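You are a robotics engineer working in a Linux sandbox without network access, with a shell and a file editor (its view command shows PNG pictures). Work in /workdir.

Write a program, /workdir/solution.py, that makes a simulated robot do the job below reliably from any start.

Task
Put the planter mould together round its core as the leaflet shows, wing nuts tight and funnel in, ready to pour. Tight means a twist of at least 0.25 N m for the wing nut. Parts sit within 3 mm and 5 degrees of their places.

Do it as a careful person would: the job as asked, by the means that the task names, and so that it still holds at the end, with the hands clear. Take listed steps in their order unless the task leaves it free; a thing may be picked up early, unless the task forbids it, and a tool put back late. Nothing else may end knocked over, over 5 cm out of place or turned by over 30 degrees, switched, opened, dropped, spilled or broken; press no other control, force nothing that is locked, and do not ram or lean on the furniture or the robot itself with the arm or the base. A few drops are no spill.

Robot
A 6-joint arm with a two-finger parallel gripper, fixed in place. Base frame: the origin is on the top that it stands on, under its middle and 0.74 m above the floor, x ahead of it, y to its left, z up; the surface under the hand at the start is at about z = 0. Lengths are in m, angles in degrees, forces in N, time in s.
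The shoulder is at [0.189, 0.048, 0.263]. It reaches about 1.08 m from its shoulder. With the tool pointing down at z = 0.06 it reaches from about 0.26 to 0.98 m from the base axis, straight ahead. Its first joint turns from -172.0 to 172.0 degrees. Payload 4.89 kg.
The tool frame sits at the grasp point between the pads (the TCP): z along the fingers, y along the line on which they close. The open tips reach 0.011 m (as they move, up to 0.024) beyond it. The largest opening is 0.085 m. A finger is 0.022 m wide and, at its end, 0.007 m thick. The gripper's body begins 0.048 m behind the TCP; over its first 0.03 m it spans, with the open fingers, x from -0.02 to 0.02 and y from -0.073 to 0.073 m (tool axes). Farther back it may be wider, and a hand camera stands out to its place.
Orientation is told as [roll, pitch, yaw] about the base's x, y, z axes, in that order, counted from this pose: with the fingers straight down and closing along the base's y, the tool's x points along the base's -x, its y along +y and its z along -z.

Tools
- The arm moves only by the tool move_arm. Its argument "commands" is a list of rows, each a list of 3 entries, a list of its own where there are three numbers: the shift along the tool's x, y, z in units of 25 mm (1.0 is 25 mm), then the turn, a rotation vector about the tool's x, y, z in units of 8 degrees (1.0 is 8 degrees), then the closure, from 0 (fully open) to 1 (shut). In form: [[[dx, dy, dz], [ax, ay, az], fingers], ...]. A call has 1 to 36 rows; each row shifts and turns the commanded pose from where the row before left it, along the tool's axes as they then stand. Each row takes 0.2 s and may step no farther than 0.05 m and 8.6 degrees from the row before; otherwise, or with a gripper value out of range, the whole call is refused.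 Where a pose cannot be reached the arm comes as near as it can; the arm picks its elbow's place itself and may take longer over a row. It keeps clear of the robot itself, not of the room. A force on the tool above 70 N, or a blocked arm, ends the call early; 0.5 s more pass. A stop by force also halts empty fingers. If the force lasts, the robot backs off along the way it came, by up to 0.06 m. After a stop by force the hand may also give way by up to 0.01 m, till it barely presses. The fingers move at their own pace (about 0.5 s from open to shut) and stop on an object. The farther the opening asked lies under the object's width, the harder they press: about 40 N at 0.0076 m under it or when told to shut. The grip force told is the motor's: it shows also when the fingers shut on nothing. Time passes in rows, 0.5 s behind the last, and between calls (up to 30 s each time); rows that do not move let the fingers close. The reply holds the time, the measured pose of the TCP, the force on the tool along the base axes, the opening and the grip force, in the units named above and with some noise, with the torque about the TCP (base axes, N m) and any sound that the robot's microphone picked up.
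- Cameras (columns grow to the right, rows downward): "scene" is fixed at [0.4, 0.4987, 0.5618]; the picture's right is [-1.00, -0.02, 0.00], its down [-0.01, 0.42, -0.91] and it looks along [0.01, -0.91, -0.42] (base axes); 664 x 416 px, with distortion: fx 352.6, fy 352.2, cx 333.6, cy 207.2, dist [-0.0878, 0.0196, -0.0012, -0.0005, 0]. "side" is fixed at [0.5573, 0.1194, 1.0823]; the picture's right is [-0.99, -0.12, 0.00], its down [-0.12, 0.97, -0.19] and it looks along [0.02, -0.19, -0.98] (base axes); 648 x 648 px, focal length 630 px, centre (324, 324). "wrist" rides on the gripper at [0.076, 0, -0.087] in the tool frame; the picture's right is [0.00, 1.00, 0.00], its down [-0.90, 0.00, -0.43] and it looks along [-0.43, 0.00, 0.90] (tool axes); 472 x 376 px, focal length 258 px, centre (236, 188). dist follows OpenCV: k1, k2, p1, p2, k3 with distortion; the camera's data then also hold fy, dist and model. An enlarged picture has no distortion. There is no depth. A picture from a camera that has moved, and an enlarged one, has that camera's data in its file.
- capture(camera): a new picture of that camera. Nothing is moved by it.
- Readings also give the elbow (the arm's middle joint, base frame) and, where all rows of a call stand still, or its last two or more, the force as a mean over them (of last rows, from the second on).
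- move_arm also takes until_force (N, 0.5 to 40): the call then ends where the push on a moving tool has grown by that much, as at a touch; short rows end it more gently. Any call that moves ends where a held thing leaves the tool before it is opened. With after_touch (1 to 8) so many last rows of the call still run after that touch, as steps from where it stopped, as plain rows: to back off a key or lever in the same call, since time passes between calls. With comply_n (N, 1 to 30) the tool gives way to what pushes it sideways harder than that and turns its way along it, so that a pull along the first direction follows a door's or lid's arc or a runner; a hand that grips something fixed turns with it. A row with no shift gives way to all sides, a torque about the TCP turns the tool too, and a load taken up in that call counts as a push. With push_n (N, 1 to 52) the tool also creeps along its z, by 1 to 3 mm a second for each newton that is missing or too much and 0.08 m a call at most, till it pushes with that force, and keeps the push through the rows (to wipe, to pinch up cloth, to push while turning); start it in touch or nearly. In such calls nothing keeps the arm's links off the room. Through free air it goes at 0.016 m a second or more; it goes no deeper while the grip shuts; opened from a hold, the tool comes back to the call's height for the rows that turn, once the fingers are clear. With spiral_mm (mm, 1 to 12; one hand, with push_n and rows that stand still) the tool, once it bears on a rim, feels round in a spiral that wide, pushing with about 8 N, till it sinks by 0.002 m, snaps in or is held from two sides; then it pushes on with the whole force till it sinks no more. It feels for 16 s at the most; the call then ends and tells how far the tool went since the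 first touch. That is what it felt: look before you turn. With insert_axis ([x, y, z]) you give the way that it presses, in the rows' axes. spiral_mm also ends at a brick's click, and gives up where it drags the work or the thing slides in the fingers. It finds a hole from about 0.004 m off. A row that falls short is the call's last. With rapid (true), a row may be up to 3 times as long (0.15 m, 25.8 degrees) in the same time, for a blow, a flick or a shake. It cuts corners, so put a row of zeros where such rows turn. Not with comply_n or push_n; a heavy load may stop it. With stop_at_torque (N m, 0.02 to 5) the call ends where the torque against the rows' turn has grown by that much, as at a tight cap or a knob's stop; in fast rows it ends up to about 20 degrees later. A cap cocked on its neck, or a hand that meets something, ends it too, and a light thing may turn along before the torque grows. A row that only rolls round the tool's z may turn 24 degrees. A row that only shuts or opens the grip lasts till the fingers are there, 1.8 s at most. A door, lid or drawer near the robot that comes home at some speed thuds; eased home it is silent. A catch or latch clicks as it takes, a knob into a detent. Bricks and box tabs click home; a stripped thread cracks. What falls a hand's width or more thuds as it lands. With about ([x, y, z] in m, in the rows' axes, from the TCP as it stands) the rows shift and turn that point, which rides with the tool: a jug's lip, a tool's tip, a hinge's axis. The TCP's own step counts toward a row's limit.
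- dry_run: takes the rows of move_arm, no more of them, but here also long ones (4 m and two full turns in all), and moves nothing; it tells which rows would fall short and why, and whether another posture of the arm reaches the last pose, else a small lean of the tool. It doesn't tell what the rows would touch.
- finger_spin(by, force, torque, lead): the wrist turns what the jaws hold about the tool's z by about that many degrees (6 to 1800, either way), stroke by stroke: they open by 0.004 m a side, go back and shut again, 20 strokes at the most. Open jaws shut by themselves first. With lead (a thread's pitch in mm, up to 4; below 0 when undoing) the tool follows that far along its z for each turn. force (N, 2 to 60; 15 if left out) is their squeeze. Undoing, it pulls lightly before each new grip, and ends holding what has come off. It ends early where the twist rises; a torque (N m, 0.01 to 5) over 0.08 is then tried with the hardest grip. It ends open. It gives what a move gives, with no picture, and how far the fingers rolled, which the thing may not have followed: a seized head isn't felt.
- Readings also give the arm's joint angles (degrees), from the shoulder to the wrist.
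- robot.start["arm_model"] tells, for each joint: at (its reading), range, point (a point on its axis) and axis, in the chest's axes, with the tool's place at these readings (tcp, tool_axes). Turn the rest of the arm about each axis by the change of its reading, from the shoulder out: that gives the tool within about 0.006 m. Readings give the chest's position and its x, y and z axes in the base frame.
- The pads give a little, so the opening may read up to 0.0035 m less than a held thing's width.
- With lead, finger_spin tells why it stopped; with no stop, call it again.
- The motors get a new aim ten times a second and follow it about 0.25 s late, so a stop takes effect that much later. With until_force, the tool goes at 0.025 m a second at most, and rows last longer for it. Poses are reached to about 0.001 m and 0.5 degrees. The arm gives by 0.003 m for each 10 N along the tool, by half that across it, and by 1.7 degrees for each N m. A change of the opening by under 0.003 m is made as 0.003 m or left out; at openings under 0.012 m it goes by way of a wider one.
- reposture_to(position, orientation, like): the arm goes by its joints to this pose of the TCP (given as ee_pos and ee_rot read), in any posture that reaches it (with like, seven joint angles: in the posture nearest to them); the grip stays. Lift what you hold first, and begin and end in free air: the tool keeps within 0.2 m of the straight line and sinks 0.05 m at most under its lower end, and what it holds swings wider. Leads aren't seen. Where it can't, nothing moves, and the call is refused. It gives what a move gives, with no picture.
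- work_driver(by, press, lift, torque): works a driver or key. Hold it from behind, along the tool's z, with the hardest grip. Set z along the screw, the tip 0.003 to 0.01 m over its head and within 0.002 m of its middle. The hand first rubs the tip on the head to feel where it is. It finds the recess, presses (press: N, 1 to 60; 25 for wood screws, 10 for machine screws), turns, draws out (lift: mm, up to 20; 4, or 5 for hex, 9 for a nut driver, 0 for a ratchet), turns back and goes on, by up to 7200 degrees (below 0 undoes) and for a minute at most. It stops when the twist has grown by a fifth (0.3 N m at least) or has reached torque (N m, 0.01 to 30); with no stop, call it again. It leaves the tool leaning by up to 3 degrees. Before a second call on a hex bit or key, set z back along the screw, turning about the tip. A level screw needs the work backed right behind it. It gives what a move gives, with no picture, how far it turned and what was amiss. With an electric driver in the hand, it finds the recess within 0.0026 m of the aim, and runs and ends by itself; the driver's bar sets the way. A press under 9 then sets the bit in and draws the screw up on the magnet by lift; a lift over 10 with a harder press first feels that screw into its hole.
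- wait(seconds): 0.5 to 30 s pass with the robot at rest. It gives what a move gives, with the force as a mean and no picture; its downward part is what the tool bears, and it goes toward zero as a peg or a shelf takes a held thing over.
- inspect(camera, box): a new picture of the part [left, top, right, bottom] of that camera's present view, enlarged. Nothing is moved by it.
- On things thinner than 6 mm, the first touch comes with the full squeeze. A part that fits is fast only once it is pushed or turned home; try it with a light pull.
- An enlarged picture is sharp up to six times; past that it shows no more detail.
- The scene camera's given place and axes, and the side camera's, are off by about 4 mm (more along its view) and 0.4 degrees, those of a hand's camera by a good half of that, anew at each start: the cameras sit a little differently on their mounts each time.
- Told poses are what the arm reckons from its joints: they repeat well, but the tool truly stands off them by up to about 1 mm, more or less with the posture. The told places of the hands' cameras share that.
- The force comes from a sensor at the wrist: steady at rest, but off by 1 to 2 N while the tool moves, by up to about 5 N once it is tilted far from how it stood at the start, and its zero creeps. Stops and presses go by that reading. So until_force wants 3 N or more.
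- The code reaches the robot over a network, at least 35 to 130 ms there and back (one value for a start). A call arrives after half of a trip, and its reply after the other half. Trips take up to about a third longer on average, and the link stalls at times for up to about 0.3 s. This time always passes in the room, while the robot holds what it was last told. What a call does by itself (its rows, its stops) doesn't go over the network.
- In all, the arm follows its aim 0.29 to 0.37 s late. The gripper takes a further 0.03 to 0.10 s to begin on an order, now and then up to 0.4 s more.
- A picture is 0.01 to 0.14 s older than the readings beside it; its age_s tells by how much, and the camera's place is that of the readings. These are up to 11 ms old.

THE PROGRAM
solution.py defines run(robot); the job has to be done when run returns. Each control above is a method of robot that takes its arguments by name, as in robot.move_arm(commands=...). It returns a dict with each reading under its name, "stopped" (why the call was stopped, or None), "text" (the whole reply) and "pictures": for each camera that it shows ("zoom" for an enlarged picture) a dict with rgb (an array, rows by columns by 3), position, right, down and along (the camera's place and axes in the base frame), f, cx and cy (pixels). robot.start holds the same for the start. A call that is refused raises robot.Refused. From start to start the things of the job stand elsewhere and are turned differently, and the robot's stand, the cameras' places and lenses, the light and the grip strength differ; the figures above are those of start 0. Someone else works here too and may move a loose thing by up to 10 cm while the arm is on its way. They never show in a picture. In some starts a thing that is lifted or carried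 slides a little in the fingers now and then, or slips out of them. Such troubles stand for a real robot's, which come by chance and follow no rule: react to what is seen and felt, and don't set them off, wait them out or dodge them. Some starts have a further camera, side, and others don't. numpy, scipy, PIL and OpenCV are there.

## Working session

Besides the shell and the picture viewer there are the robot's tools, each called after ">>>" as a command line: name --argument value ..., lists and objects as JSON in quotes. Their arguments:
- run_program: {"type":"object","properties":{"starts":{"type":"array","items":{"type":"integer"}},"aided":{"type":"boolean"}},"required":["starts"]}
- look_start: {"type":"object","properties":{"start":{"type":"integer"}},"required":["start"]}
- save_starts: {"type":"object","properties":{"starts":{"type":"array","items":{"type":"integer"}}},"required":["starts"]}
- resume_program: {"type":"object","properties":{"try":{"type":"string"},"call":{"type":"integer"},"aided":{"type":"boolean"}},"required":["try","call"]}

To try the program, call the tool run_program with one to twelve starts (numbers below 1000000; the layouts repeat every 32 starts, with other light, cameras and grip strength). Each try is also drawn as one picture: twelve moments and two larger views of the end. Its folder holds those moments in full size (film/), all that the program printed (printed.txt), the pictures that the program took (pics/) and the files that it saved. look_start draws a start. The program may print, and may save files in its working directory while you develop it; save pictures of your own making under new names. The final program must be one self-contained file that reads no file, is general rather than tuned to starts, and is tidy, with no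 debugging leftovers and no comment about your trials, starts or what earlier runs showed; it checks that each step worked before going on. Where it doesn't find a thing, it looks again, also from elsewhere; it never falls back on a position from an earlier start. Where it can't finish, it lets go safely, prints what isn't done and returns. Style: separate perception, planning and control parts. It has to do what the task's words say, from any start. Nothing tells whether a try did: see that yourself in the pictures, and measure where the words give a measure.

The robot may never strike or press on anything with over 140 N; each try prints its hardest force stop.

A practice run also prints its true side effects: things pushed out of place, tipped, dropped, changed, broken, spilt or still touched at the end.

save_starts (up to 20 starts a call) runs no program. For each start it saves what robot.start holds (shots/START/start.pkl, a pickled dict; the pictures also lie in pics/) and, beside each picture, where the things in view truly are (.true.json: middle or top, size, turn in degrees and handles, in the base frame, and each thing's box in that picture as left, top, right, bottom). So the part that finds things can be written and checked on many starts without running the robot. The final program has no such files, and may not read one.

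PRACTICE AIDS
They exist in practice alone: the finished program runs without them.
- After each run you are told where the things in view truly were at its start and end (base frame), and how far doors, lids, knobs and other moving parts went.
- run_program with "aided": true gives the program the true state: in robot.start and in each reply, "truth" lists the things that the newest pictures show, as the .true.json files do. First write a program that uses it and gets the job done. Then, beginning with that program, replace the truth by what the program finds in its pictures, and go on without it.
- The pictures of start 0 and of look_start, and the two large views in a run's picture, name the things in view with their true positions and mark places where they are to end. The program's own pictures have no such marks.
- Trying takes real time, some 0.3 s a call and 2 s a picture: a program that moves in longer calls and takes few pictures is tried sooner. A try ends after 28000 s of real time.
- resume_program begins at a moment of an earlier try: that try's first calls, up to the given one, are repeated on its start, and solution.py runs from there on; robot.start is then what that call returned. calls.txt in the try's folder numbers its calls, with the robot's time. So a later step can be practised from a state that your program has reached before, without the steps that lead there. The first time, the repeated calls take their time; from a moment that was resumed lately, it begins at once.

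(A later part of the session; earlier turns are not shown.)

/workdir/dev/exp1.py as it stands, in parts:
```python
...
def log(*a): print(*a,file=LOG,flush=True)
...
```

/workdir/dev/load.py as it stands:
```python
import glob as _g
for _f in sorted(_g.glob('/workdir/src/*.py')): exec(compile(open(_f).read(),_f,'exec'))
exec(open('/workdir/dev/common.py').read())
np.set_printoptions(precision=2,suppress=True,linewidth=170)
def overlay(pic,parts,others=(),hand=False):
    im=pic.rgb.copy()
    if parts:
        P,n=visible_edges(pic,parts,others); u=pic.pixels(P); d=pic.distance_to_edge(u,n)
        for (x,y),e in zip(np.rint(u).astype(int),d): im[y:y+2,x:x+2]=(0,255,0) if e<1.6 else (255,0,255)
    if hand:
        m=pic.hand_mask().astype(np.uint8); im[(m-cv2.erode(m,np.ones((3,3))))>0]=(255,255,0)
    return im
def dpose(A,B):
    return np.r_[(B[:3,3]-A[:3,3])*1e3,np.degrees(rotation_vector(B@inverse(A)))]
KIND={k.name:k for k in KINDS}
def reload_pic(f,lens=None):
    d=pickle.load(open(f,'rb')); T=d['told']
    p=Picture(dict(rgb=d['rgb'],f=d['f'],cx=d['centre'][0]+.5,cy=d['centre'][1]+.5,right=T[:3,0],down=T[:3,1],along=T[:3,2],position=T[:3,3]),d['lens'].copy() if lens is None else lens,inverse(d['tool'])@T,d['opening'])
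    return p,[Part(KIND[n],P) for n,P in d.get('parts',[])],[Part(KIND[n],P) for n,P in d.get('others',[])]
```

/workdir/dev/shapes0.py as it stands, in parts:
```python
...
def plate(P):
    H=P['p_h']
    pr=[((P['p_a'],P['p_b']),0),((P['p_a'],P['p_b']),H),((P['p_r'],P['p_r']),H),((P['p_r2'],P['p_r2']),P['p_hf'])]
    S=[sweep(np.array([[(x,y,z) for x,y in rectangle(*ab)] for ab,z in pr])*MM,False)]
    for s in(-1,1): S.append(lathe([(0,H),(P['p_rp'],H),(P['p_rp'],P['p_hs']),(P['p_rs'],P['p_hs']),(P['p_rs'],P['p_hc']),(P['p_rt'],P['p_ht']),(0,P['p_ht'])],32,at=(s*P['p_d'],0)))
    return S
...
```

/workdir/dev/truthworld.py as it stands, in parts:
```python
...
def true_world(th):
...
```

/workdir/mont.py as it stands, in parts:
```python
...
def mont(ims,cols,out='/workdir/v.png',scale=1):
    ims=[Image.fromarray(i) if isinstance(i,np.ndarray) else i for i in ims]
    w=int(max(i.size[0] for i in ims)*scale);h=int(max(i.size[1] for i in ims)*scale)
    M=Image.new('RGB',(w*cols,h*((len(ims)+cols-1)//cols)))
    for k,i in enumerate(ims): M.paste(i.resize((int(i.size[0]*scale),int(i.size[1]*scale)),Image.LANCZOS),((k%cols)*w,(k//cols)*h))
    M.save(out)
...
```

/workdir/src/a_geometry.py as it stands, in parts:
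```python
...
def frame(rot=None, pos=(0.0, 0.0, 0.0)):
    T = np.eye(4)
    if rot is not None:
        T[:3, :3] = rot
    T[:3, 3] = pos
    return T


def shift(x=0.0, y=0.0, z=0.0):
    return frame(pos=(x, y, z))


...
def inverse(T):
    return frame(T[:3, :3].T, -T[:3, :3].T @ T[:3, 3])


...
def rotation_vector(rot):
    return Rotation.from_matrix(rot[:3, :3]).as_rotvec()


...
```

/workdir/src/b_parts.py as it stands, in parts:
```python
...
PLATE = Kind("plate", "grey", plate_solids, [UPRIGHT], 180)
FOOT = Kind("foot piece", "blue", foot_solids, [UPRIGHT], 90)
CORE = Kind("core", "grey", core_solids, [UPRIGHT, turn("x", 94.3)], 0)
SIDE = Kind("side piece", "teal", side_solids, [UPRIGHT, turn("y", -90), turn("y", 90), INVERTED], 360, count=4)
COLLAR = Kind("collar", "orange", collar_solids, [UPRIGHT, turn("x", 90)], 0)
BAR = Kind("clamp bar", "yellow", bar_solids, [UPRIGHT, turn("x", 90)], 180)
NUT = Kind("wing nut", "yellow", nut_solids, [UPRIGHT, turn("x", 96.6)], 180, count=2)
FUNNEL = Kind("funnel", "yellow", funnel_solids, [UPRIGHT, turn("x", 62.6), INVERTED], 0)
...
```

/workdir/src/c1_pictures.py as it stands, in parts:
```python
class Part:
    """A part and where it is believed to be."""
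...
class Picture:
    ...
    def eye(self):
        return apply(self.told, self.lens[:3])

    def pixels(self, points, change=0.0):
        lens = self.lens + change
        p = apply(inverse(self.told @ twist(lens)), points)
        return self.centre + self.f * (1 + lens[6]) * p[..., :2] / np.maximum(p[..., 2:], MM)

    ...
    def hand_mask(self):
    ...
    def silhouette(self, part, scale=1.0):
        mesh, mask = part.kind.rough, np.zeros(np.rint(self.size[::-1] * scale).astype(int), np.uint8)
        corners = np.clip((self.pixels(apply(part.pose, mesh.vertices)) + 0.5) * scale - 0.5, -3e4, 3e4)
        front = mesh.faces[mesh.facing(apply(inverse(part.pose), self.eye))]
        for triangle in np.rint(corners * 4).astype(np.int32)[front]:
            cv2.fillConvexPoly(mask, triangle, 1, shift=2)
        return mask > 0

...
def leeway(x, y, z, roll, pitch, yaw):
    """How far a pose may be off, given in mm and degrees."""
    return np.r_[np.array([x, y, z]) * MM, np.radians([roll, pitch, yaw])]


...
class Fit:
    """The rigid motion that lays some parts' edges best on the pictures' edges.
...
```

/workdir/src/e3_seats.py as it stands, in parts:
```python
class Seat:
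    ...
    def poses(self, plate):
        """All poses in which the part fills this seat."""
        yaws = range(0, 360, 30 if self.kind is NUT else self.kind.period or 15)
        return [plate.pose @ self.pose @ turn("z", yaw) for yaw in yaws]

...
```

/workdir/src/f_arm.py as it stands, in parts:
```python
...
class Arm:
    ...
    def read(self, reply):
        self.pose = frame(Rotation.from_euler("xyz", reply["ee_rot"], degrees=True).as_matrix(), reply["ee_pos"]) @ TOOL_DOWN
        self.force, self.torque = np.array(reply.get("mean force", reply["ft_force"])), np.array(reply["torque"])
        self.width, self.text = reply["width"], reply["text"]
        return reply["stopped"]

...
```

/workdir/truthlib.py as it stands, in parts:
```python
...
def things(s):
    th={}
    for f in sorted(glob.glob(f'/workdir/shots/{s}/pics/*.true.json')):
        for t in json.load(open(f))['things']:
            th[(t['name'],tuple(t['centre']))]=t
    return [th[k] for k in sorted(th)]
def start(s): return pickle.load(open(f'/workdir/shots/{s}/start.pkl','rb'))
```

>>> run_program --starts '[0,1,2,6,9,11,12,14,16,19,22,30]' --aided true

```text
start 0: the program ran to its end; ended at 56 s after 40 calls; force stops 0; side effects: none; picture: runs/017_start0/film.png
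truly, at the start (base frame, m): clamping plate middle [0.614, -0.204, 0.066], turned 82.0 degrees; foot piece middle [0.791, -0.193, 0.017], turned -179.0 degrees; core middle [0.866, -0.092, 0.03], turned -7.0 degrees; side piece middle [0.342, -0.252, 0.033], turned 16.0 degrees; side piece middle [0.211, -0.025, 0.033], turned 162.0 degrees; side piece middle [0.448, -0.378, 0.033], turned 126.0 degrees; side piece middle [0.426, 0.017, 0.033], turned 2.0 degrees; collar middle [0.789, -0.344, 0.017], turned -177.0 degrees; clamp bar middle [0.218, -0.342, 0.007], turned 57.0 degrees; sprue funnel middle [0.911, -0.227, 0.024], turned 151.0 degrees; wing nut middle [0.484, -0.116, 0.008], turned -96.0 degrees; wing nut middle [0.429, -0.289, 0.008], turned -22.0 degrees; leaflet middle [0.554, -0.532, 0.133], turned -178.0 degrees; plaster planter middle [0.13, -0.55, 0.026], turned 180.0 degrees
truly, at the end (base frame, m): clamping plate middle [0.614, -0.204, 0.066], turned 82.0 degrees; foot piece middle [0.791, -0.193, 0.017], turned -179.0 degrees; core middle [0.866, -0.092, 0.03], turned -7.0 degrees; side piece middle [0.342, -0.252, 0.033], turned 16.0 degrees; side piece middle [0.211, -0.025, 0.033], turned 162.0 degrees; side piece middle [0.448, -0.378, 0.033], turned 126.0 degrees; side piece middle [0.426, 0.017, 0.033], turned 2.0 degrees; collar middle [0.789, -0.344, 0.017], turned -177.0 degrees; clamp bar middle [0.218, -0.342, 0.007], turned 57.0 degrees; sprue funnel middle [0.911, -0.227, 0.024], turned 151.0 degrees; wing nut middle [0.484, -0.116, 0.008], turned -96.0 degrees; wing nut middle [0.429, -0.289, 0.008], turned -22.0 degrees; leaflet middle [0.554, -0.532, 0.133], turned -178.0 degrees

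start 1: the program ran to its end; ended at 12 s after 11 calls; force stops 0; side effects: none; picture: runs/017_start1/film.png
truly, at the start (base frame, m): clamping plate middle [0.476, -0.236, 0.066], turned -120.0 degrees; foot piece middle [0.309, -0.039, 0.017], turned -30.0 degrees; core middle [0.328, 0.212, 0.03], turned -27.0 degrees; side piece middle [0.524, -0.454, 0.033], turned 57.0 degrees; side piece middle [0.873, -0.441, 0.033], turned -158.0 degrees; side piece middle [0.619, -0.402, 0.033], turned 164.0 degrees; side piece middle [0.847, -0.225, 0.033], turned -11.0 degrees; collar middle [0.478, 0.052, 0.017], turned -65.0 degrees; clamp bar middle [0.72, -0.237, 0.007], turned 141.0 degrees; sprue funnel middle [0.437, 0.247, 0.024], turned 99.0 degrees; wing nut middle [0.711, -0.342, 0.008], turned 169.0 degrees; wing nut middle [0.747, -0.46, 0.008], turned 102.0 degrees; leaflet middle [0.728, 0.085, 0.133], turned -46.0 degrees
truly, at the end (base frame, m): clamping plate middle [0.476, -0.236, 0.066], turned -120.0 degrees; foot piece middle [0.309, -0.039, 0.017], turned -30.0 degrees; core middle [0.328, 0.212, 0.03], turned -27.0 degrees; side piece middle [0.524, -0.454, 0.033], turned 57.0 degrees; side piece middle [0.873, -0.441, 0.033], turned -158.0 degrees; side piece middle [0.619, -0.402, 0.033], turned 164.0 degrees; side piece middle [0.847, -0.225, 0.033], turned -11.0 degrees; collar middle [0.478, 0.052, 0.017], turned -65.0 degrees; clamp bar middle [0.72, -0.237, 0.007], turned 141.0 degrees; sprue funnel middle [0.437, 0.247, 0.024], turned 99.0 degrees; wing nut middle [0.711, -0.342, 0.008], turned 169.0 degrees; wing nut middle [0.747, -0.46, 0.008], turned 102.0 degrees

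start 2: the program ran to its end; ended at 50 s after 33 calls; force stops 0; side effects: none; picture: runs/017_start2/film.png
truly, at the start (base frame, m): clamping plate middle [0.131, -0.567, 0.066], turned -169.0 degrees; foot piece middle [0.214, -0.33, 0.017], turned 105.0 degrees; core middle [0.442, -0.267, 0.03], turned -112.0 degrees; side piece middle [0.462, -0.834, 0.033], turned 164.0 degrees; side piece middle [0.393, -0.763, 0.033], turned -4.0 degrees; side piece middle [0.249, -0.715, 0.033], turned -122.0 degrees; side piece middle [0.038, -0.748, 0.033], turned 155.0 degrees; collar middle [0.343, -0.318, 0.017], turned -84.0 degrees; clamp bar middle [0.392, -0.602, 0.007], turned -96.0 degrees; sprue funnel middle [0.462, -0.12, 0.024], turned -66.0 degrees; wing nut middle [0.395, -0.444, 0.008], turned -116.0 degrees; wing nut middle [0.326, -0.485, 0.008], turned 144.0 degrees; leaflet middle [0.575, -0.547, 0.133], turned -91.0 degrees; funnel rest middle [0.36, -0.215, 0.012], turned -90.0 degrees
truly, at the end (base frame, m): clamping plate middle [0.131, -0.567, 0.066], turned -169.0 degrees; foot piece middle [0.214, -0.33, 0.017], turned 105.0 degrees; core middle [0.442, -0.267, 0.03], turned -112.0 degrees; side piece middle [0.462, -0.834, 0.033], turned 164.0 degrees; side piece middle [0.393, -0.763, 0.033], turned -4.0 degrees; side piece middle [0.249, -0.715, 0.033], turned -122.0 degrees; side piece middle [0.038, -0.748, 0.033], turned 155.0 degrees; collar middle [0.343, -0.318, 0.017], turned -84.0 degrees; clamp bar middle [0.392, -0.602, 0.007], turned -96.0 degrees; sprue funnel middle [0.462, -0.12, 0.024], turned -66.0 degrees; wing nut middle [0.395, -0.444, 0.008], turned -116.0 degrees; wing nut middle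 [0.326, -0.485, 0.008], turned 144.0 degrees

start 6: the program ran to its end; ended at 52 s after 37 calls; force stops 0; side effects: none; picture: runs/017_start6/film.png
truly, at the start (base frame, m): clamping plate middle [0.203, -0.567, 0.066], turned -91.0 degrees; foot piece middle [0.159, -0.286, 0.017], turned -51.0 degrees; core middle [0.373, -0.281, 0.03], turned 175.0 degrees; side piece middle [0.509, -0.731, 0.033], turned 19.0 degrees; side piece middle [-0.014, -0.814, 0.033], turned -6.0 degrees; side piece middle [0.224, -0.789, 0.033], turned -108.0 degrees; side piece middle [0.131, -0.84, 0.033], turned -50.0 degrees; collar middle [0.359, -0.375, 0.017], turned 98.0 degrees; clamp bar middle [0.379, -0.821, 0.007], turned -104.0 degrees; sprue funnel middle [0.314, -0.127, 0.017], turned 128.0 degrees; wing nut middle [0.129, -0.765, 0.008], turned 113.0 degrees; wing nut middle [0.048, -0.642, 0.008], turned -164.0 degrees; leaflet middle [0.543, -0.419, 0.133], turned -91.0 degrees; funnel rest middle [0.303, -0.193, 0.012], turned -64.0 degrees
truly, at the end (base frame, m): clamping plate middle [0.203, -0.567, 0.066], turned -91.0 degrees; foot piece middle [0.159, -0.286, 0.017], turned -51.0 degrees; core middle [0.373, -0.281, 0.03], turned 175.0 degrees; side piece middle [0.509, -0.731, 0.033], turned 19.0 degrees; side piece middle [-0.014, -0.814, 0.033], turned -6.0 degrees; side piece middle [0.224, -0.789, 0.033], turned -108.0 degrees; side piece middle [0.131, -0.84, 0.033], turned -50.0 degrees; collar middle [0.359, -0.375, 0.017], turned 98.0 degrees; clamp bar middle [0.379, -0.821, 0.007], turned -104.0 degrees; sprue funnel middle [0.314, -0.127, 0.017], turned 128.0 degrees; wing nut middle [0.129, -0.765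, 0.008], turned 113.0 degrees; wing nut middle [0.048, -0.642, 0.008], turned -164.0 degrees

start 9: the program ran to its end; ended at 56 s after 40 calls; force stops 0; side effects: none; picture: runs/017_start9/film.png
truly, at the start (base frame, m): clamping plate middle [0.536, -0.125, 0.066], turned -101.0 degrees; foot piece middle [0.755, -0.078, 0.017], turned -139.0 degrees; core middle [0.949, -0.424, 0.03], turned 106.0 degrees; side piece middle [0.389, 0.029, 0.033], turned -111.0 degrees; side piece middle [0.289, -0.112, 0.033], turned 52.0 degrees; side piece middle [0.356, -0.238, 0.033], turned 90.0 degrees; side piece middle [0.288, -0.233, 0.033], turned 68.0 degrees; collar middle [0.758, -0.334, 0.017], turned -65.0 degrees; clamp bar middle [0.566, -0.357, 0.007], turned 13.0 degrees; sprue funnel middle [0.961, -0.175, 0.024], turned 119.0 degrees; wing nut middle [0.133, -0.307, 0.008], turned -158.0 degrees; wing nut middle [0.19, -0.247, 0.008], turned 25.0 degrees; leaflet middle [0.593, -0.536, 0.133], turned 180.0 degrees
truly, at the end (base frame, m): clamping plate middle [0.536, -0.125, 0.066], turned -101.0 degrees; foot piece middle [0.755, -0.078, 0.017], turned -139.0 degrees; core middle [0.949, -0.424, 0.03], turned 106.0 degrees; side piece middle [0.389, 0.029, 0.033], turned -111.0 degrees; side piece middle [0.289, -0.112, 0.033], turned 52.0 degrees; side piece middle [0.356, -0.238, 0.033], turned 90.0 degrees; side piece middle [0.288, -0.233, 0.033], turned 68.0 degrees; collar middle [0.758, -0.334, 0.017], turned -65.0 degrees; clamp bar middle [0.566, -0.357, 0.007], turned 13.0 degrees; sprue funnel middle [0.961, -0.175, 0.024], turned 119.0 degrees; wing nut middle [0.133, -0.307, 0.008], turned -158.0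 degrees; wing nut middle [0.19, -0.247, 0.008], turned 25.0 degrees

start 11: the program ran to its end; ended at 8 s after 7 calls; force stops 0; side effects: none; picture: runs/017_start11/film.png
truly, at the start (base frame, m): clamping plate middle [0.543, -0.133, 0.066], turned 106.0 degrees; foot piece middle [0.733, -0.162, 0.017], turned 165.0 degrees; core middle [0.839, -0.137, 0.03], turned -77.0 degrees; side piece middle [0.137, -0.267, 0.033], turned -70.0 degrees; side piece middle [0.193, -0.439, 0.033], turned -87.0 degrees; side piece middle [0.34, -0.24, 0.033], turned -13.0 degrees; side piece middle [0.387, -0.05, 0.033], turned 179.0 degrees; collar middle [0.736, -0.34, 0.017], turned 179.0 degrees; clamp bar middle [0.489, -0.337, 0.007], turned 23.0 degrees; sprue funnel middle [0.953, -0.28, 0.024], turned 14.0 degrees; wing nut middle [0.252, -0.007, 0.008], turned -17.0 degrees; wing nut middle [0.322, -0.375, 0.008], turned -62.0 degrees; leaflet middle [0.54, -0.572, 0.133], turned -178.0 degrees; funnel rest middle [0.835, -0.36, 0.012], turned 180.0 degrees
truly, at the end (base frame, m): clamping plate middle [0.543, -0.133, 0.066], turned 106.0 degrees; foot piece middle [0.733, -0.162, 0.017], turned 165.0 degrees; core middle [0.839, -0.137, 0.03], turned -77.0 degrees; side piece middle [0.137, -0.267, 0.033], turned -70.0 degrees; side piece middle [0.193, -0.439, 0.033], turned -87.0 degrees; side piece middle [0.34, -0.24, 0.033], turned -13.0 degrees; side piece middle [0.387, -0.05, 0.033], turned 179.0 degrees; collar middle [0.736, -0.34, 0.017], turned 179.0 degrees; clamp bar middle [0.489, -0.337, 0.007], turned 23.0 degrees; sprue funnel middle [0.953, -0.28, 0.024], turned 14.0 degrees; wing nut middle [0.252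, -0.007, 0.008], turned -17.0 degrees; wing nut middle [0.322, -0.375, 0.008], turned -62.0 degrees

start 12: the program ran to its end; ended at 8 s after 7 calls; force stops 0; side effects: none; picture: runs/017_start12/film.png
truly, at the start (base frame, m): clamping plate middle [0.119, -0.576, 0.066], turned 105.0 degrees; foot piece middle [0.151, -0.361, 0.017], turned -88.0 degrees; core middle [0.166, -0.142, 0.03], turned 128.0 degrees; side piece middle [0.157, -0.768, 0.033], turned 13.0 degrees; side piece middle [0.28, -0.779, 0.033], turned 128.0 degrees; side piece middle [0.399, -0.84, 0.033], turned 132.0 degrees; side piece middle [0.057, -0.787, 0.033], turned -96.0 degrees; collar middle [0.283, -0.316, 0.017], turned -97.0 degrees; clamp bar middle [0.308, -0.549, 0.007], turned -100.0 degrees; sprue funnel middle [0.384, -0.136, 0.024], turned -31.0 degrees; wing nut middle [0.268, -0.701, 0.008], turned -102.0 degrees; wing nut middle [0.115, -0.854, 0.008], turned 170.0 degrees; funnel rest middle [0.31, -0.215, 0.012], turned -90.0 degrees; leaflet middle [0.529, -0.551, 0.133], turned -86.0 degrees
truly, at the end (base frame, m): clamping plate middle [0.119, -0.576, 0.066], turned 105.0 degrees; foot piece middle [0.151, -0.361, 0.017], turned -88.0 degrees; core middle [0.166, -0.142, 0.03], turned 128.0 degrees; side piece middle [0.157, -0.768, 0.033], turned 13.0 degrees; side piece middle [0.28, -0.779, 0.033], turned 128.0 degrees; side piece middle [0.399, -0.84, 0.033], turned 132.0 degrees; side piece middle [0.057, -0.787, 0.033], turned -96.0 degrees; collar middle [0.283, -0.316, 0.017], turned -97.0 degrees; clamp bar middle [0.308, -0.549, 0.007], turned -100.0 degrees; sprue funnel middle [0.384, -0.136, 0.024],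 turned -31.0 degrees; wing nut middle [0.268, -0.701, 0.008], turned -102.0 degrees; wing nut middle [0.115, -0.854, 0.008], turned 170.0 degrees

start 14: the program ran to its end; ended at 55 s after 39 calls; force stops 0; side effects: none; picture: runs/017_start14/film.png
truly, at the start (base frame, m): clamping plate middle [0.491, -0.205, 0.066], turned -4.0 degrees; foot piece middle [0.36, -0.049, 0.017], turned -39.0 degrees; core middle [0.218, -0.037, 0.03], turned 146.0 degrees; side piece middle [0.813, -0.311, 0.033], turned 43.0 degrees; side piece middle [0.601, -0.501, 0.033], turned -137.0 degrees; side piece middle [0.687, -0.29, 0.033], turned 49.0 degrees; side piece middle [0.637, -0.373, 0.033], turned -161.0 degrees; collar middle [0.454, 0.068, 0.017], turned 118.0 degrees; clamp bar middle [0.675, -0.13, 0.007], turned -58.0 degrees; sprue funnel middle [0.426, 0.271, 0.024], turned 143.0 degrees; wing nut middle [0.764, -0.367, 0.008], turned 34.0 degrees; wing nut middle [0.854, -0.102, 0.008], turned -172.0 degrees; leaflet middle [0.673, 0.123, 0.133], turned -43.0 degrees; funnel rest middle [0.371, 0.138, 0.012], turned -45.0 degrees
truly, at the end (base frame, m): clamping plate middle [0.491, -0.205, 0.066], turned -4.0 degrees; foot piece middle [0.36, -0.049, 0.017], turned -39.0 degrees; core middle [0.218, -0.037, 0.03], turned 146.0 degrees; side piece middle [0.813, -0.311, 0.033], turned 43.0 degrees; side piece middle [0.601, -0.501, 0.033], turned -137.0 degrees; side piece middle [0.687, -0.29, 0.033], turned 49.0 degrees; side piece middle [0.637, -0.373, 0.033], turned -161.0 degrees; collar middle [0.454, 0.068, 0.017], turned 118.0 degrees; clamp bar middle [0.675, -0.13, 0.007], turned -58.0 degrees; sprue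 funnel middle [0.426, 0.271, 0.024], turned 143.0 degrees; wing nut middle [0.764, -0.367, 0.008], turned 34.0 degrees; wing nut middle [0.854, -0.102, 0.008], turned -172.0 degrees

start 16: the program ran to its end; ended at 11 s after 9 calls; force stops 0; side effects: none; picture: runs/017_start16/film.png
truly, at the start (base frame, m): clamping plate middle [0.29, 0.592, 0.067], turned -102.0 degrees; foot piece middle [0.069, 0.358, 0.017], turned -92.0 degrees; core middle [0.301, 0.39, 0.03], turned 80.0 degrees; side piece middle [-0.028, 0.885, 0.033], turned -101.0 degrees; side piece middle [0.039, 0.697, 0.033], turned 18.0 degrees; side piece middle [0.076, 0.79, 0.033], turned -5.0 degrees; side piece middle [0.063, 0.888, 0.033], turned -143.0 degrees; collar middle [-0.023, 0.224, 0.017], turned 13.0 degrees; clamp bar middle [0.092, 0.543, 0.007], turned -108.0 degrees; sprue funnel middle [0.19, 0.36, 0.024], turned 50.0 degrees; wing nut middle [0.214, 0.939, 0.008], turned 57.0 degrees; wing nut middle [0.404, 0.869, 0.008], turned 47.0 degrees
truly, at the end (base frame, m): clamping plate middle [0.29, 0.592, 0.067], turned -102.0 degrees; foot piece middle [0.069, 0.358, 0.017], turned -92.0 degrees; core middle [0.301, 0.39, 0.03], turned 80.0 degrees; side piece middle [-0.028, 0.885, 0.033], turned -101.0 degrees; side piece middle [0.039, 0.697, 0.033], turned 18.0 degrees; side piece middle [0.076, 0.79, 0.033], turned -5.0 degrees; side piece middle [0.063, 0.888, 0.033], turned -143.0 degrees; collar middle [-0.023, 0.224, 0.017], turned 13.0 degrees; clamp bar middle [0.092, 0.543, 0.007], turned -108.0 degrees; sprue funnel middle [0.19, 0.36, 0.024], turned 50.0 degrees; wing nut middle [0.214, 0.939, 0.008], turned 57.0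 degrees; wing nut middle [0.404, 0.869, 0.008], turned 47.0 degrees

start 19: the program ran to its end; ended at 12 s after 9 calls; force stops 0; side effects: none; picture: runs/017_start19/film.png
truly, at the start (base frame, m): clamping plate middle [0.151, -0.382, 0.066], turned -52.0 degrees; foot piece middle [0.235, -0.18, 0.017], turned -90.0 degrees; core middle [0.286, -0.064, 0.03], turned 86.0 degrees; side piece middle [0.299, -0.661, 0.033], turned -55.0 degrees; side piece middle [0.329, -0.555, 0.033], turned 25.0 degrees; side piece middle [0.425, -0.581, 0.033], turned 141.0 degrees; side piece middle [0.508, -0.648, 0.033], turned 121.0 degrees; collar middle [0.382, -0.221, 0.017], turned -75.0 degrees; clamp bar middle [0.331, -0.403, 0.007], turned -86.0 degrees; sprue funnel middle [0.51, -0.078, 0.024], turned 50.0 degrees; wing nut middle [0.35, -0.755, 0.008], turned 57.0 degrees; wing nut middle [0.412, -0.475, 0.008], turned 34.0 degrees; funnel rest middle [0.36, -0.065, 0.012], turned -90.0 degrees; leaflet middle [0.581, -0.371, 0.133], turned -89.0 degrees
truly, at the end (base frame, m): clamping plate middle [0.151, -0.382, 0.066], turned -52.0 degrees; foot piece middle [0.235, -0.18, 0.017], turned -90.0 degrees; core middle [0.286, -0.064, 0.03], turned 86.0 degrees; side piece middle [0.299, -0.661, 0.033], turned -55.0 degrees; side piece middle [0.329, -0.555, 0.033], turned 25.0 degrees; side piece middle [0.425, -0.581, 0.033], turned 141.0 degrees; side piece middle [0.508, -0.648, 0.033], turned 121.0 degrees; collar middle [0.382, -0.221, 0.017], turned -75.0 degrees; clamp bar middle [0.331, -0.403, 0.007], turned -86.0 degrees; sprue funnel middle [0.51, -0.078, 0.024], turned 50.0 degrees; wing nut middle [0.35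, -0.755, 0.008], turned 57.0 degrees; wing nut middle [0.412, -0.475, 0.008], turned 34.0 degrees

start 22: the program ran to its end; ended at 10 s after 9 calls; force stops 0; side effects: none; picture: runs/017_start22/film.png
truly, at the start (base frame, m): clamping plate middle [0.528, -0.198, 0.066], turned 3.0 degrees; foot piece middle [0.749, -0.133, 0.017], turned 77.0 degrees; core middle [0.876, -0.175, 0.03], turned -6.0 degrees; side piece middle [0.621, -0.066, 0.033], turned -3.0 degrees; side piece middle [0.197, -0.17, 0.033], turned 58.0 degrees; side piece middle [0.384, -0.334, 0.033], turned 132.0 degrees; side piece middle [0.353, -0.228, 0.033], turned 143.0 degrees; collar middle [0.765, -0.289, 0.017], turned -179.0 degrees; clamp bar middle [0.589, -0.346, 0.007], turned 21.0 degrees; sprue funnel middle [1.037, -0.277, 0.024], turned 96.0 degrees; wing nut middle [0.2, -0.287, 0.008], turned 84.0 degrees; wing nut middle [0.236, -0.343, 0.008], turned -163.0 degrees
truly, at the end (base frame, m): clamping plate middle [0.528, -0.198, 0.066], turned 3.0 degrees; foot piece middle [0.749, -0.133, 0.017], turned 77.0 degrees; core middle [0.876, -0.175, 0.03], turned -6.0 degrees; side piece middle [0.621, -0.066, 0.033], turned -3.0 degrees; side piece middle [0.197, -0.17, 0.033], turned 58.0 degrees; side piece middle [0.384, -0.334, 0.033], turned 132.0 degrees; side piece middle [0.353, -0.228, 0.033], turned 143.0 degrees; collar middle [0.765, -0.289, 0.017], turned -179.0 degrees; clamp bar middle [0.589, -0.346, 0.007], turned 21.0 degrees; sprue funnel middle [1.037, -0.277, 0.024], turned 96.0 degrees; wing nut middle [0.2, -0.287, 0.008], turned 84.0 degrees; wing nut middle [0.236, -0.343, 0.008], turned -163.0 degrees

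start 30: the program ran to its end; ended at 11 s after 9 calls; force stops 0; side effects: none; picture: runs/017_start30/film.png
truly, at the start (base frame, m): clamping plate middle [0.182, -0.535, 0.066], turned 11.0 degrees; foot piece middle [0.241, -0.26, 0.017], turned -98.0 degrees; core middle [0.429, -0.174, 0.03], turned 94.0 degrees; side piece middle [0.085, -0.764, 0.033], turned 119.0 degrees; side piece middle [0.398, -0.871, 0.033], turned 31.0 degrees; side piece middle [0.271, -0.849, 0.033], turned 2.0 degrees; side piece middle [0.315, -0.747, 0.033], turned -46.0 degrees; collar middle [0.367, -0.28, 0.017], turned -83.0 degrees; clamp bar middle [0.383, -0.57, 0.007], turned -94.0 degrees; sprue funnel middle [0.106, -0.36, 0.024], turned -87.0 degrees; wing nut middle [0.514, -0.709, 0.008], turned 41.0 degrees; wing nut middle [0.223, -0.732, 0.008], turned 39.0 degrees; leaflet middle [0.543, -0.451, 0.133], turned -90.0 degrees
truly, at the end (base frame, m): clamping plate middle [0.182, -0.535, 0.066], turned 11.0 degrees; foot piece middle [0.241, -0.26, 0.017], turned -98.0 degrees; core middle [0.429, -0.174, 0.03], turned 94.0 degrees; side piece middle [0.085, -0.764, 0.033], turned 119.0 degrees; side piece middle [0.398, -0.871, 0.033], turned 31.0 degrees; side piece middle [0.271, -0.849, 0.033], turned 2.0 degrees; side piece middle [0.315, -0.747, 0.033], turned -46.0 degrees; collar middle [0.367, -0.28, 0.017], turned -83.0 degrees; clamp bar middle [0.383, -0.57, 0.007], turned -94.0 degrees; sprue funnel middle [0.106, -0.36, 0.024], turned -87.0 degrees; wing nut middle [0.514, -0.709, 0.008], turned 41.0 degrees; wing nut middle [0.223, -0.732, 0.008], turned 39.0 degrees
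```

```bash
cd /workdir; for d in runs/01[7-9]* runs/02*; do echo $d $(ls $d | grep -c survey) $(ls $d | grep -c calib) $(cat $d/log.txt | cut -c1-100); done
```

```text
runs/017_start0 4 15
runs/017_start1 5 0
runs/017_start11 3 0
runs/017_start12 3 0
runs/017_start14 4 15
runs/017_start16 4 0
runs/017_start19 4 0
runs/017_start2 3 13
runs/017_start22 4 0
runs/017_start30 4 0
runs/017_start6 3 15
runs/017_start9 4 15
runs/02* 0 0ls: cannot access 'runs/02*': No such file or directory
ls: cannot access 'runs/02*': No such file or directory
cat: 'runs/02*/log.txt': No such file or directory
```

```bash
cd /workdir
cat > /tmp/a.py <<'E'
exec(open('dev/load.py').read())
LS=np.r_[leeway(2.5,2.5,3,.3,.3,.3),0.015]
for s in (0,2,6,9,14):
    fs=sorted(glob.glob(f'runs/017_start{s}/o*.pkl')); D=[pickle.load(open(f,'rb')) for f in fs]
    A=np.vstack([np.c_[np.eye(3)[:,:2],d['ee'][:3,:3]] for d in D]); y=np.concatenate([d['told'][:3,3]-d['ee'][:3,3] for d in D])
    x=np.linalg.lstsq(A,y,rcond=None)[0]; R=Rotation.from_matrix([d['ee'][:3,:3].T@d['told'][:3,:3] for d in D]).mean().as_matrix()
    print('start',s,'b,m',x*1e3,'res',np.std(A@x-y)*1e3,np.degrees(rotation_vector(R)))
    M=frame(R,x[2:]); parts,_,_=true_world(things(s)); plate=[p for p in parts if p.kind is PLATE][0]; oth=[p for p in parts if p is not plate]
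    def load(lens):
        P=[]
        for f,d in zip(fs,D):
            if 'calib' in f:
                p=reload_pic(f,lens)[0]; p.told=shift(-x[0],-x[1])@p.told; p.tool=p.told@inverse(M); p.view=d['view']; P.append(p)
        return P
    def cal(sel,sz=1):
        lens=np.zeros(7); P=[p for p in load(lens) if sel is None or p.view in sel]; pl=Part(PLATE,plate.pose)
        f=Fit([pl],P,leeway(3,3,sz,0,0,2),oth,lens_spread=LS); lens+=f.lens_change; pl.pose=f.poses[0]
        print('  n%2d %.2f'%(len(P),f.score),'plate',dpose(plate.pose,pl.pose)[[0,1,2,5]],'lens',lens[:3]*1e3,np.degrees(lens[3:6]),'f %.2f%%'%(lens[6]*100)); return lens,pl
    lens,pl=cal(None)
    for p in load(lens):
        f=Fit([pl],[p],leeway(1.5,1.5,1.5,0,0,.5),oth); print('     ',p.view,'%.2f'%f.score,dpose(pl.pose,f.poses[0])[[0,1,2,5]]) if s in(0,9) else 0
    cal([(0,0,0,.5),(-120,0,0,.22),(120,0,0,.22),(0,25,0,.25),(-60,-25,0,.25)])
    cal([(90,0,0,.45),(0,0,0,.21),(-120,0,0,.35),(120,25,0,.25),(0,-25,0,.3)])
    cal([(0,0,0,.5),(-120,0,0,.22),(120,0,0,.22),(0,0,0,.21)])
E
python3 /tmp/a.py
```

```text
start 0 b,m [ -0.15  -0.89  75.68  -0.01 -86.58] res 0.15824029221098043 [-19.98 -19.94  88.29]
  n15 0.96 plate [-0.24  0.49  0.57  0.5 ] lens [ 1.24 -1.39 -5.36] [-0.24 -0.25 -0.02] f -0.46%
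      (0, 0, 0, 0.5) 0.98 [-0.21  0.05 -0.   -0.01]
      (0, 0, 0, 0.3) 0.97 [ 0.21  0.1  -0.09 -0.01]
      (0, 0, 0, 0.21) 0.98 [ 0.08  0.07 -0.2  -0.04]
      (-120, 0, 0, 0.22) 0.98 [ 0.18 -0.02  0.02 -0.01]
      (-120, 0, 0, 0.35) 0.98 [-0.2   0.16  0.16  0.05]
      (-60, 0, 20, 0.3) 0.98 [-0.27  0.04  0.17 -0.01]
      (-60, -25, 0, 0.25) 0.92 [ 0.15  0.04 -0.04 -0.07]
      (0, 25, 0, 0.25) 0.98 [-0.06 -0.33  0.27 -0.01]
      (0, -25, 0, 0.3) 0.95 [-0.15  0.31 -0.08 -0.02]
      (0, 0, -25, 0.25) 0.95 [ 0.25 -0.4  -0.4   0.02]
      (60, 0, 25, 0.25) 0.97 [ 0.18 -0.06 -0.03  0.03]
      (120, 0, 0, 0.35) 0.98 [-0.23  0.22  0.03 -0.02]
      (120, 0, 0, 0.22) 0.98 [ 0.18 -0.13  0.07 -0.05]
      (120, 25, 0, 0.25) 0.94 [-0.1  -0.25  0.14 -0.1 ]
      (90, 0, 0, 0.45) 0.98 [-0.21  0.39  0.01 -0.02]
  n 5 0.97 plate [-0.13  0.36  0.68  0.39] lens [ 1.28 -1.36 -5.29] [-0.27 -0.27  0.06] f -0.47%
  n 5 0.96 plate [-0.37  0.51 -0.02  0.45] lens [ 0.95 -1.49 -4.95] [-0.19 -0.24  0.01] f -0.42%
  n 4 0.98 plate [-0.13  0.48 -0.34  0.43] lens [ 1.11 -1.74 -4.72] [-0.26 -0.24  0.04] f -0.39%
start 2 b,m [ -0.93  -0.28  75.75  -0.01 -86.45] res 0.1945114627587286 [-19.98 -20.03  88.37]
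  n13 0.95 plate [-0.08 -0.37 -0.14 -0.24] lens [2.55 2.29 1.86] [-0.06  0.01 -0.18] f -0.23%
  n 5 0.95 plate [-0.08 -0.23 -0.1  -0.27] lens [2.66 1.98 2.21] [-0.09 -0.03 -0.13] f -0.41%
  n 5 0.94 plate [-0.04 -0.51  0.44 -0.2 ] lens [2.43 3.16 0.8 ] [ 0.01  0.04 -0.22] f 0.02%
  n 4 0.96 plate [-0.18 -0.16  0.02 -0.25] lens [2.79 2.38 1.77] [-0.04 -0.05 -0.16] f -0.32%
start 6 b,m [  0.14   0.68  75.74   0.   -86.63] res 0.1990230988623981 [-20.01 -19.97  88.35]
  n15 0.96 plate [ 0.28 -0.24  0.5   0.38] lens [ 1.33 -1.18  0.08] [ 0.26  0.14 -0.02] f -0.06%
  n 5 0.96 plate [ 0.29 -0.19  0.73  0.44] lens [ 1.24 -1.21  0.25] [ 0.24  0.16 -0.09] f -0.24%
  n 5 0.95 plate [ 0.3  -0.27  0.63  0.31] lens [ 1.52 -0.96  0.13] [0.27 0.11 0.04] f -0.13%
  n 4 0.96 plate [ 0.23 -0.13  0.2   0.25] lens [ 1.39 -1.38  0.93] [0.25 0.1  0.08] f -0.30%
start 9 b,m [  0.2    1.05  75.74  -0.   -86.46] res 0.18752120787656892 [-19.99 -19.98  88.38]
  n15 0.95 plate [ 0.32 -0.15  0.12 -0.3 ] lens [-0.31  0.98 -3.67] [ 0.18 -0.11 -0.06] f -0.23%
      (0, 0, 0, 0.5) 0.90 [-0.06  0.07 -0.18  0.  ]
      (0, 0, 0, 0.3) 0.97 [-0.11  0.01 -0.06 -0.  ]
      (0, 0, 0, 0.21) 0.97 [-0.   -0.02 -0.19 -0.01]
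      (-120, 0, 0, 0.22) 0.98 [0.01 0.16 0.19 0.06]
      (-120, 0, 0, 0.35) 0.99 [ 0.   -0.02 -0.05  0.04]
      (-60, 0, 20, 0.3) 0.98 [0.02 0.02 0.17 0.03]
      (-60, -25, 0, 0.25) 0.92 [ 0.17 -0.09 -0.06 -0.07]
      (0, 25, 0, 0.25) 0.98 [ 0.07 -0.17  0.08  0.01]
      (0, -25, 0, 0.3) 0.86 [ 0.34 -0.2  -0.1  -0.  ]
      (0, 0, -25, 0.25) 0.97 [ 0.13  0.09 -0.14 -0.05]
      (60, 0, 25, 0.25) 0.95 [ 0.09  0.2  -0.22  0.05]
      (120, 0, 0, 0.35) 0.98 [ 0.13  0.01 -0.02  0.03]
      (120, 0, 0, 0.22) 0.97 [-0.03 -0.13  0.1  -0.04]
      (120, 25, 0, 0.25) 0.94 [ 0.02 -0.06  0.15 -0.07]
      (90, 0, 0, 0.45) 0.99 [-0.09  0.07 -0.19  0.02]
  n 5 0.95 plate [ 0.34 -0.2   0.11 -0.28] lens [-0.26  0.78 -3.42] [ 0.15 -0.11 -0.08] f -0.30%
  n 5 0.94 plate [ 0.36 -0.2   0.46 -0.36] lens [-0.16  1.39 -4.05] [ 0.23 -0.14 -0.02] f -0.21%
  n 4 0.96 plate [ 0.31 -0.14 -0.37 -0.41] lens [-0.26  0.7  -3.03] [ 0.16 -0.14  0.04] f -0.29%
start 14 b,m [ -0.34   0.74  75.7   -0.   -86.59] res 0.19119855063259605 [-20.   -20.06  88.43]
  n15 0.94 plate [ 0.5  -0.06  0.18 -0.04] lens [0.22 1.08 0.84] [-0.08 -0.08  0.11] f -0.11%
  n 5 0.95 plate [ 0.47 -0.01 -0.11  0.07] lens [0.12 0.88 0.88] [-0.08 -0.04 -0.02] f -0.01%
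  n 5 0.93 plate [ 0.57 -0.05  0.57  0.02] lens [0.34 1.66 0.8 ] [-0.03 -0.08  0.09] f -0.21%
  n 4 0.96 plate [ 0.39 -0.04  0.03  0.  ] lens [0.2  0.96 0.96] [-0.08 -0.06  0.04] f -0.10%
```

```bash
cd /workdir
cat > /tmp/a.py <<'E'
exec(open('dev/load.py').read())
def chroma(rgb):
    L=np.log(cv2.GaussianBlur(rgb.astype(np.float32),(0,0),0.8)+8); return L[...,0]-L[...,1],L[...,1]-L[...,2],L.mean(2)
COL={PLATE:(160,160,160),FOOT:(60,60,255),CORE:(255,255,255),SIDE:(0,220,220),COLLAR:(255,110,0),BAR:(255,180,255),NUT:(0,255,0),FUNNEL:(255,255,0)}
ims=[];pv=[]
for s in (0,1,2,6,9,11,12,14,16,19,22,30):
    parts,_,_=true_world(things(s)); im=np.zeros((330,330,3),np.uint8)
    def put(u,v,c):
        x=np.clip(np.rint(165+u*200),0,329).astype(int); y=np.clip(np.rint(250-v*150),0,329).astype(int); im[y,x]=c
    im[250,:]=50; im[:,165]=50
    for k,f in enumerate(sorted(glob.glob(f'runs/017_start{s}/o*survey.pkl'))):
        p=reload_pic(f)[0]; u,v,l=chroma(p.rgb); h=p.hand_mask()
        if k==1: pv.append(p.rgb)
        S={q:p.silhouette(q) for q in parts}; allm=cv2.dilate(np.any(list(S.values()),0).astype(np.uint8),np.ones((9,9)))>0
        hull=cv2.convexHull(np.clip(np.rint(p.pixels(np.array([q.centre*(1,1,0) for q in parts]))),-3000,3000).astype(np.int32)); t=cv2.fillConvexPoly(np.zeros(h.shape,np.uint8),hull,1)>0
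        m=t&~allm&~h; put(u[m][::5],v[m][::5],(150,40,40))
        for q,m in S.items():
            m=(cv2.erode(m.astype(np.uint8),np.ones((3,3)))>0)&~h; put(u[m][::2],v[m][::2],COL[q.kind])
    ims.append(im)
mont(ims,4); mont(pv,4,out='/workdir/v2.png',scale=0.7)
E
python3 /tmp/a.py
```

```text
(no output)
```

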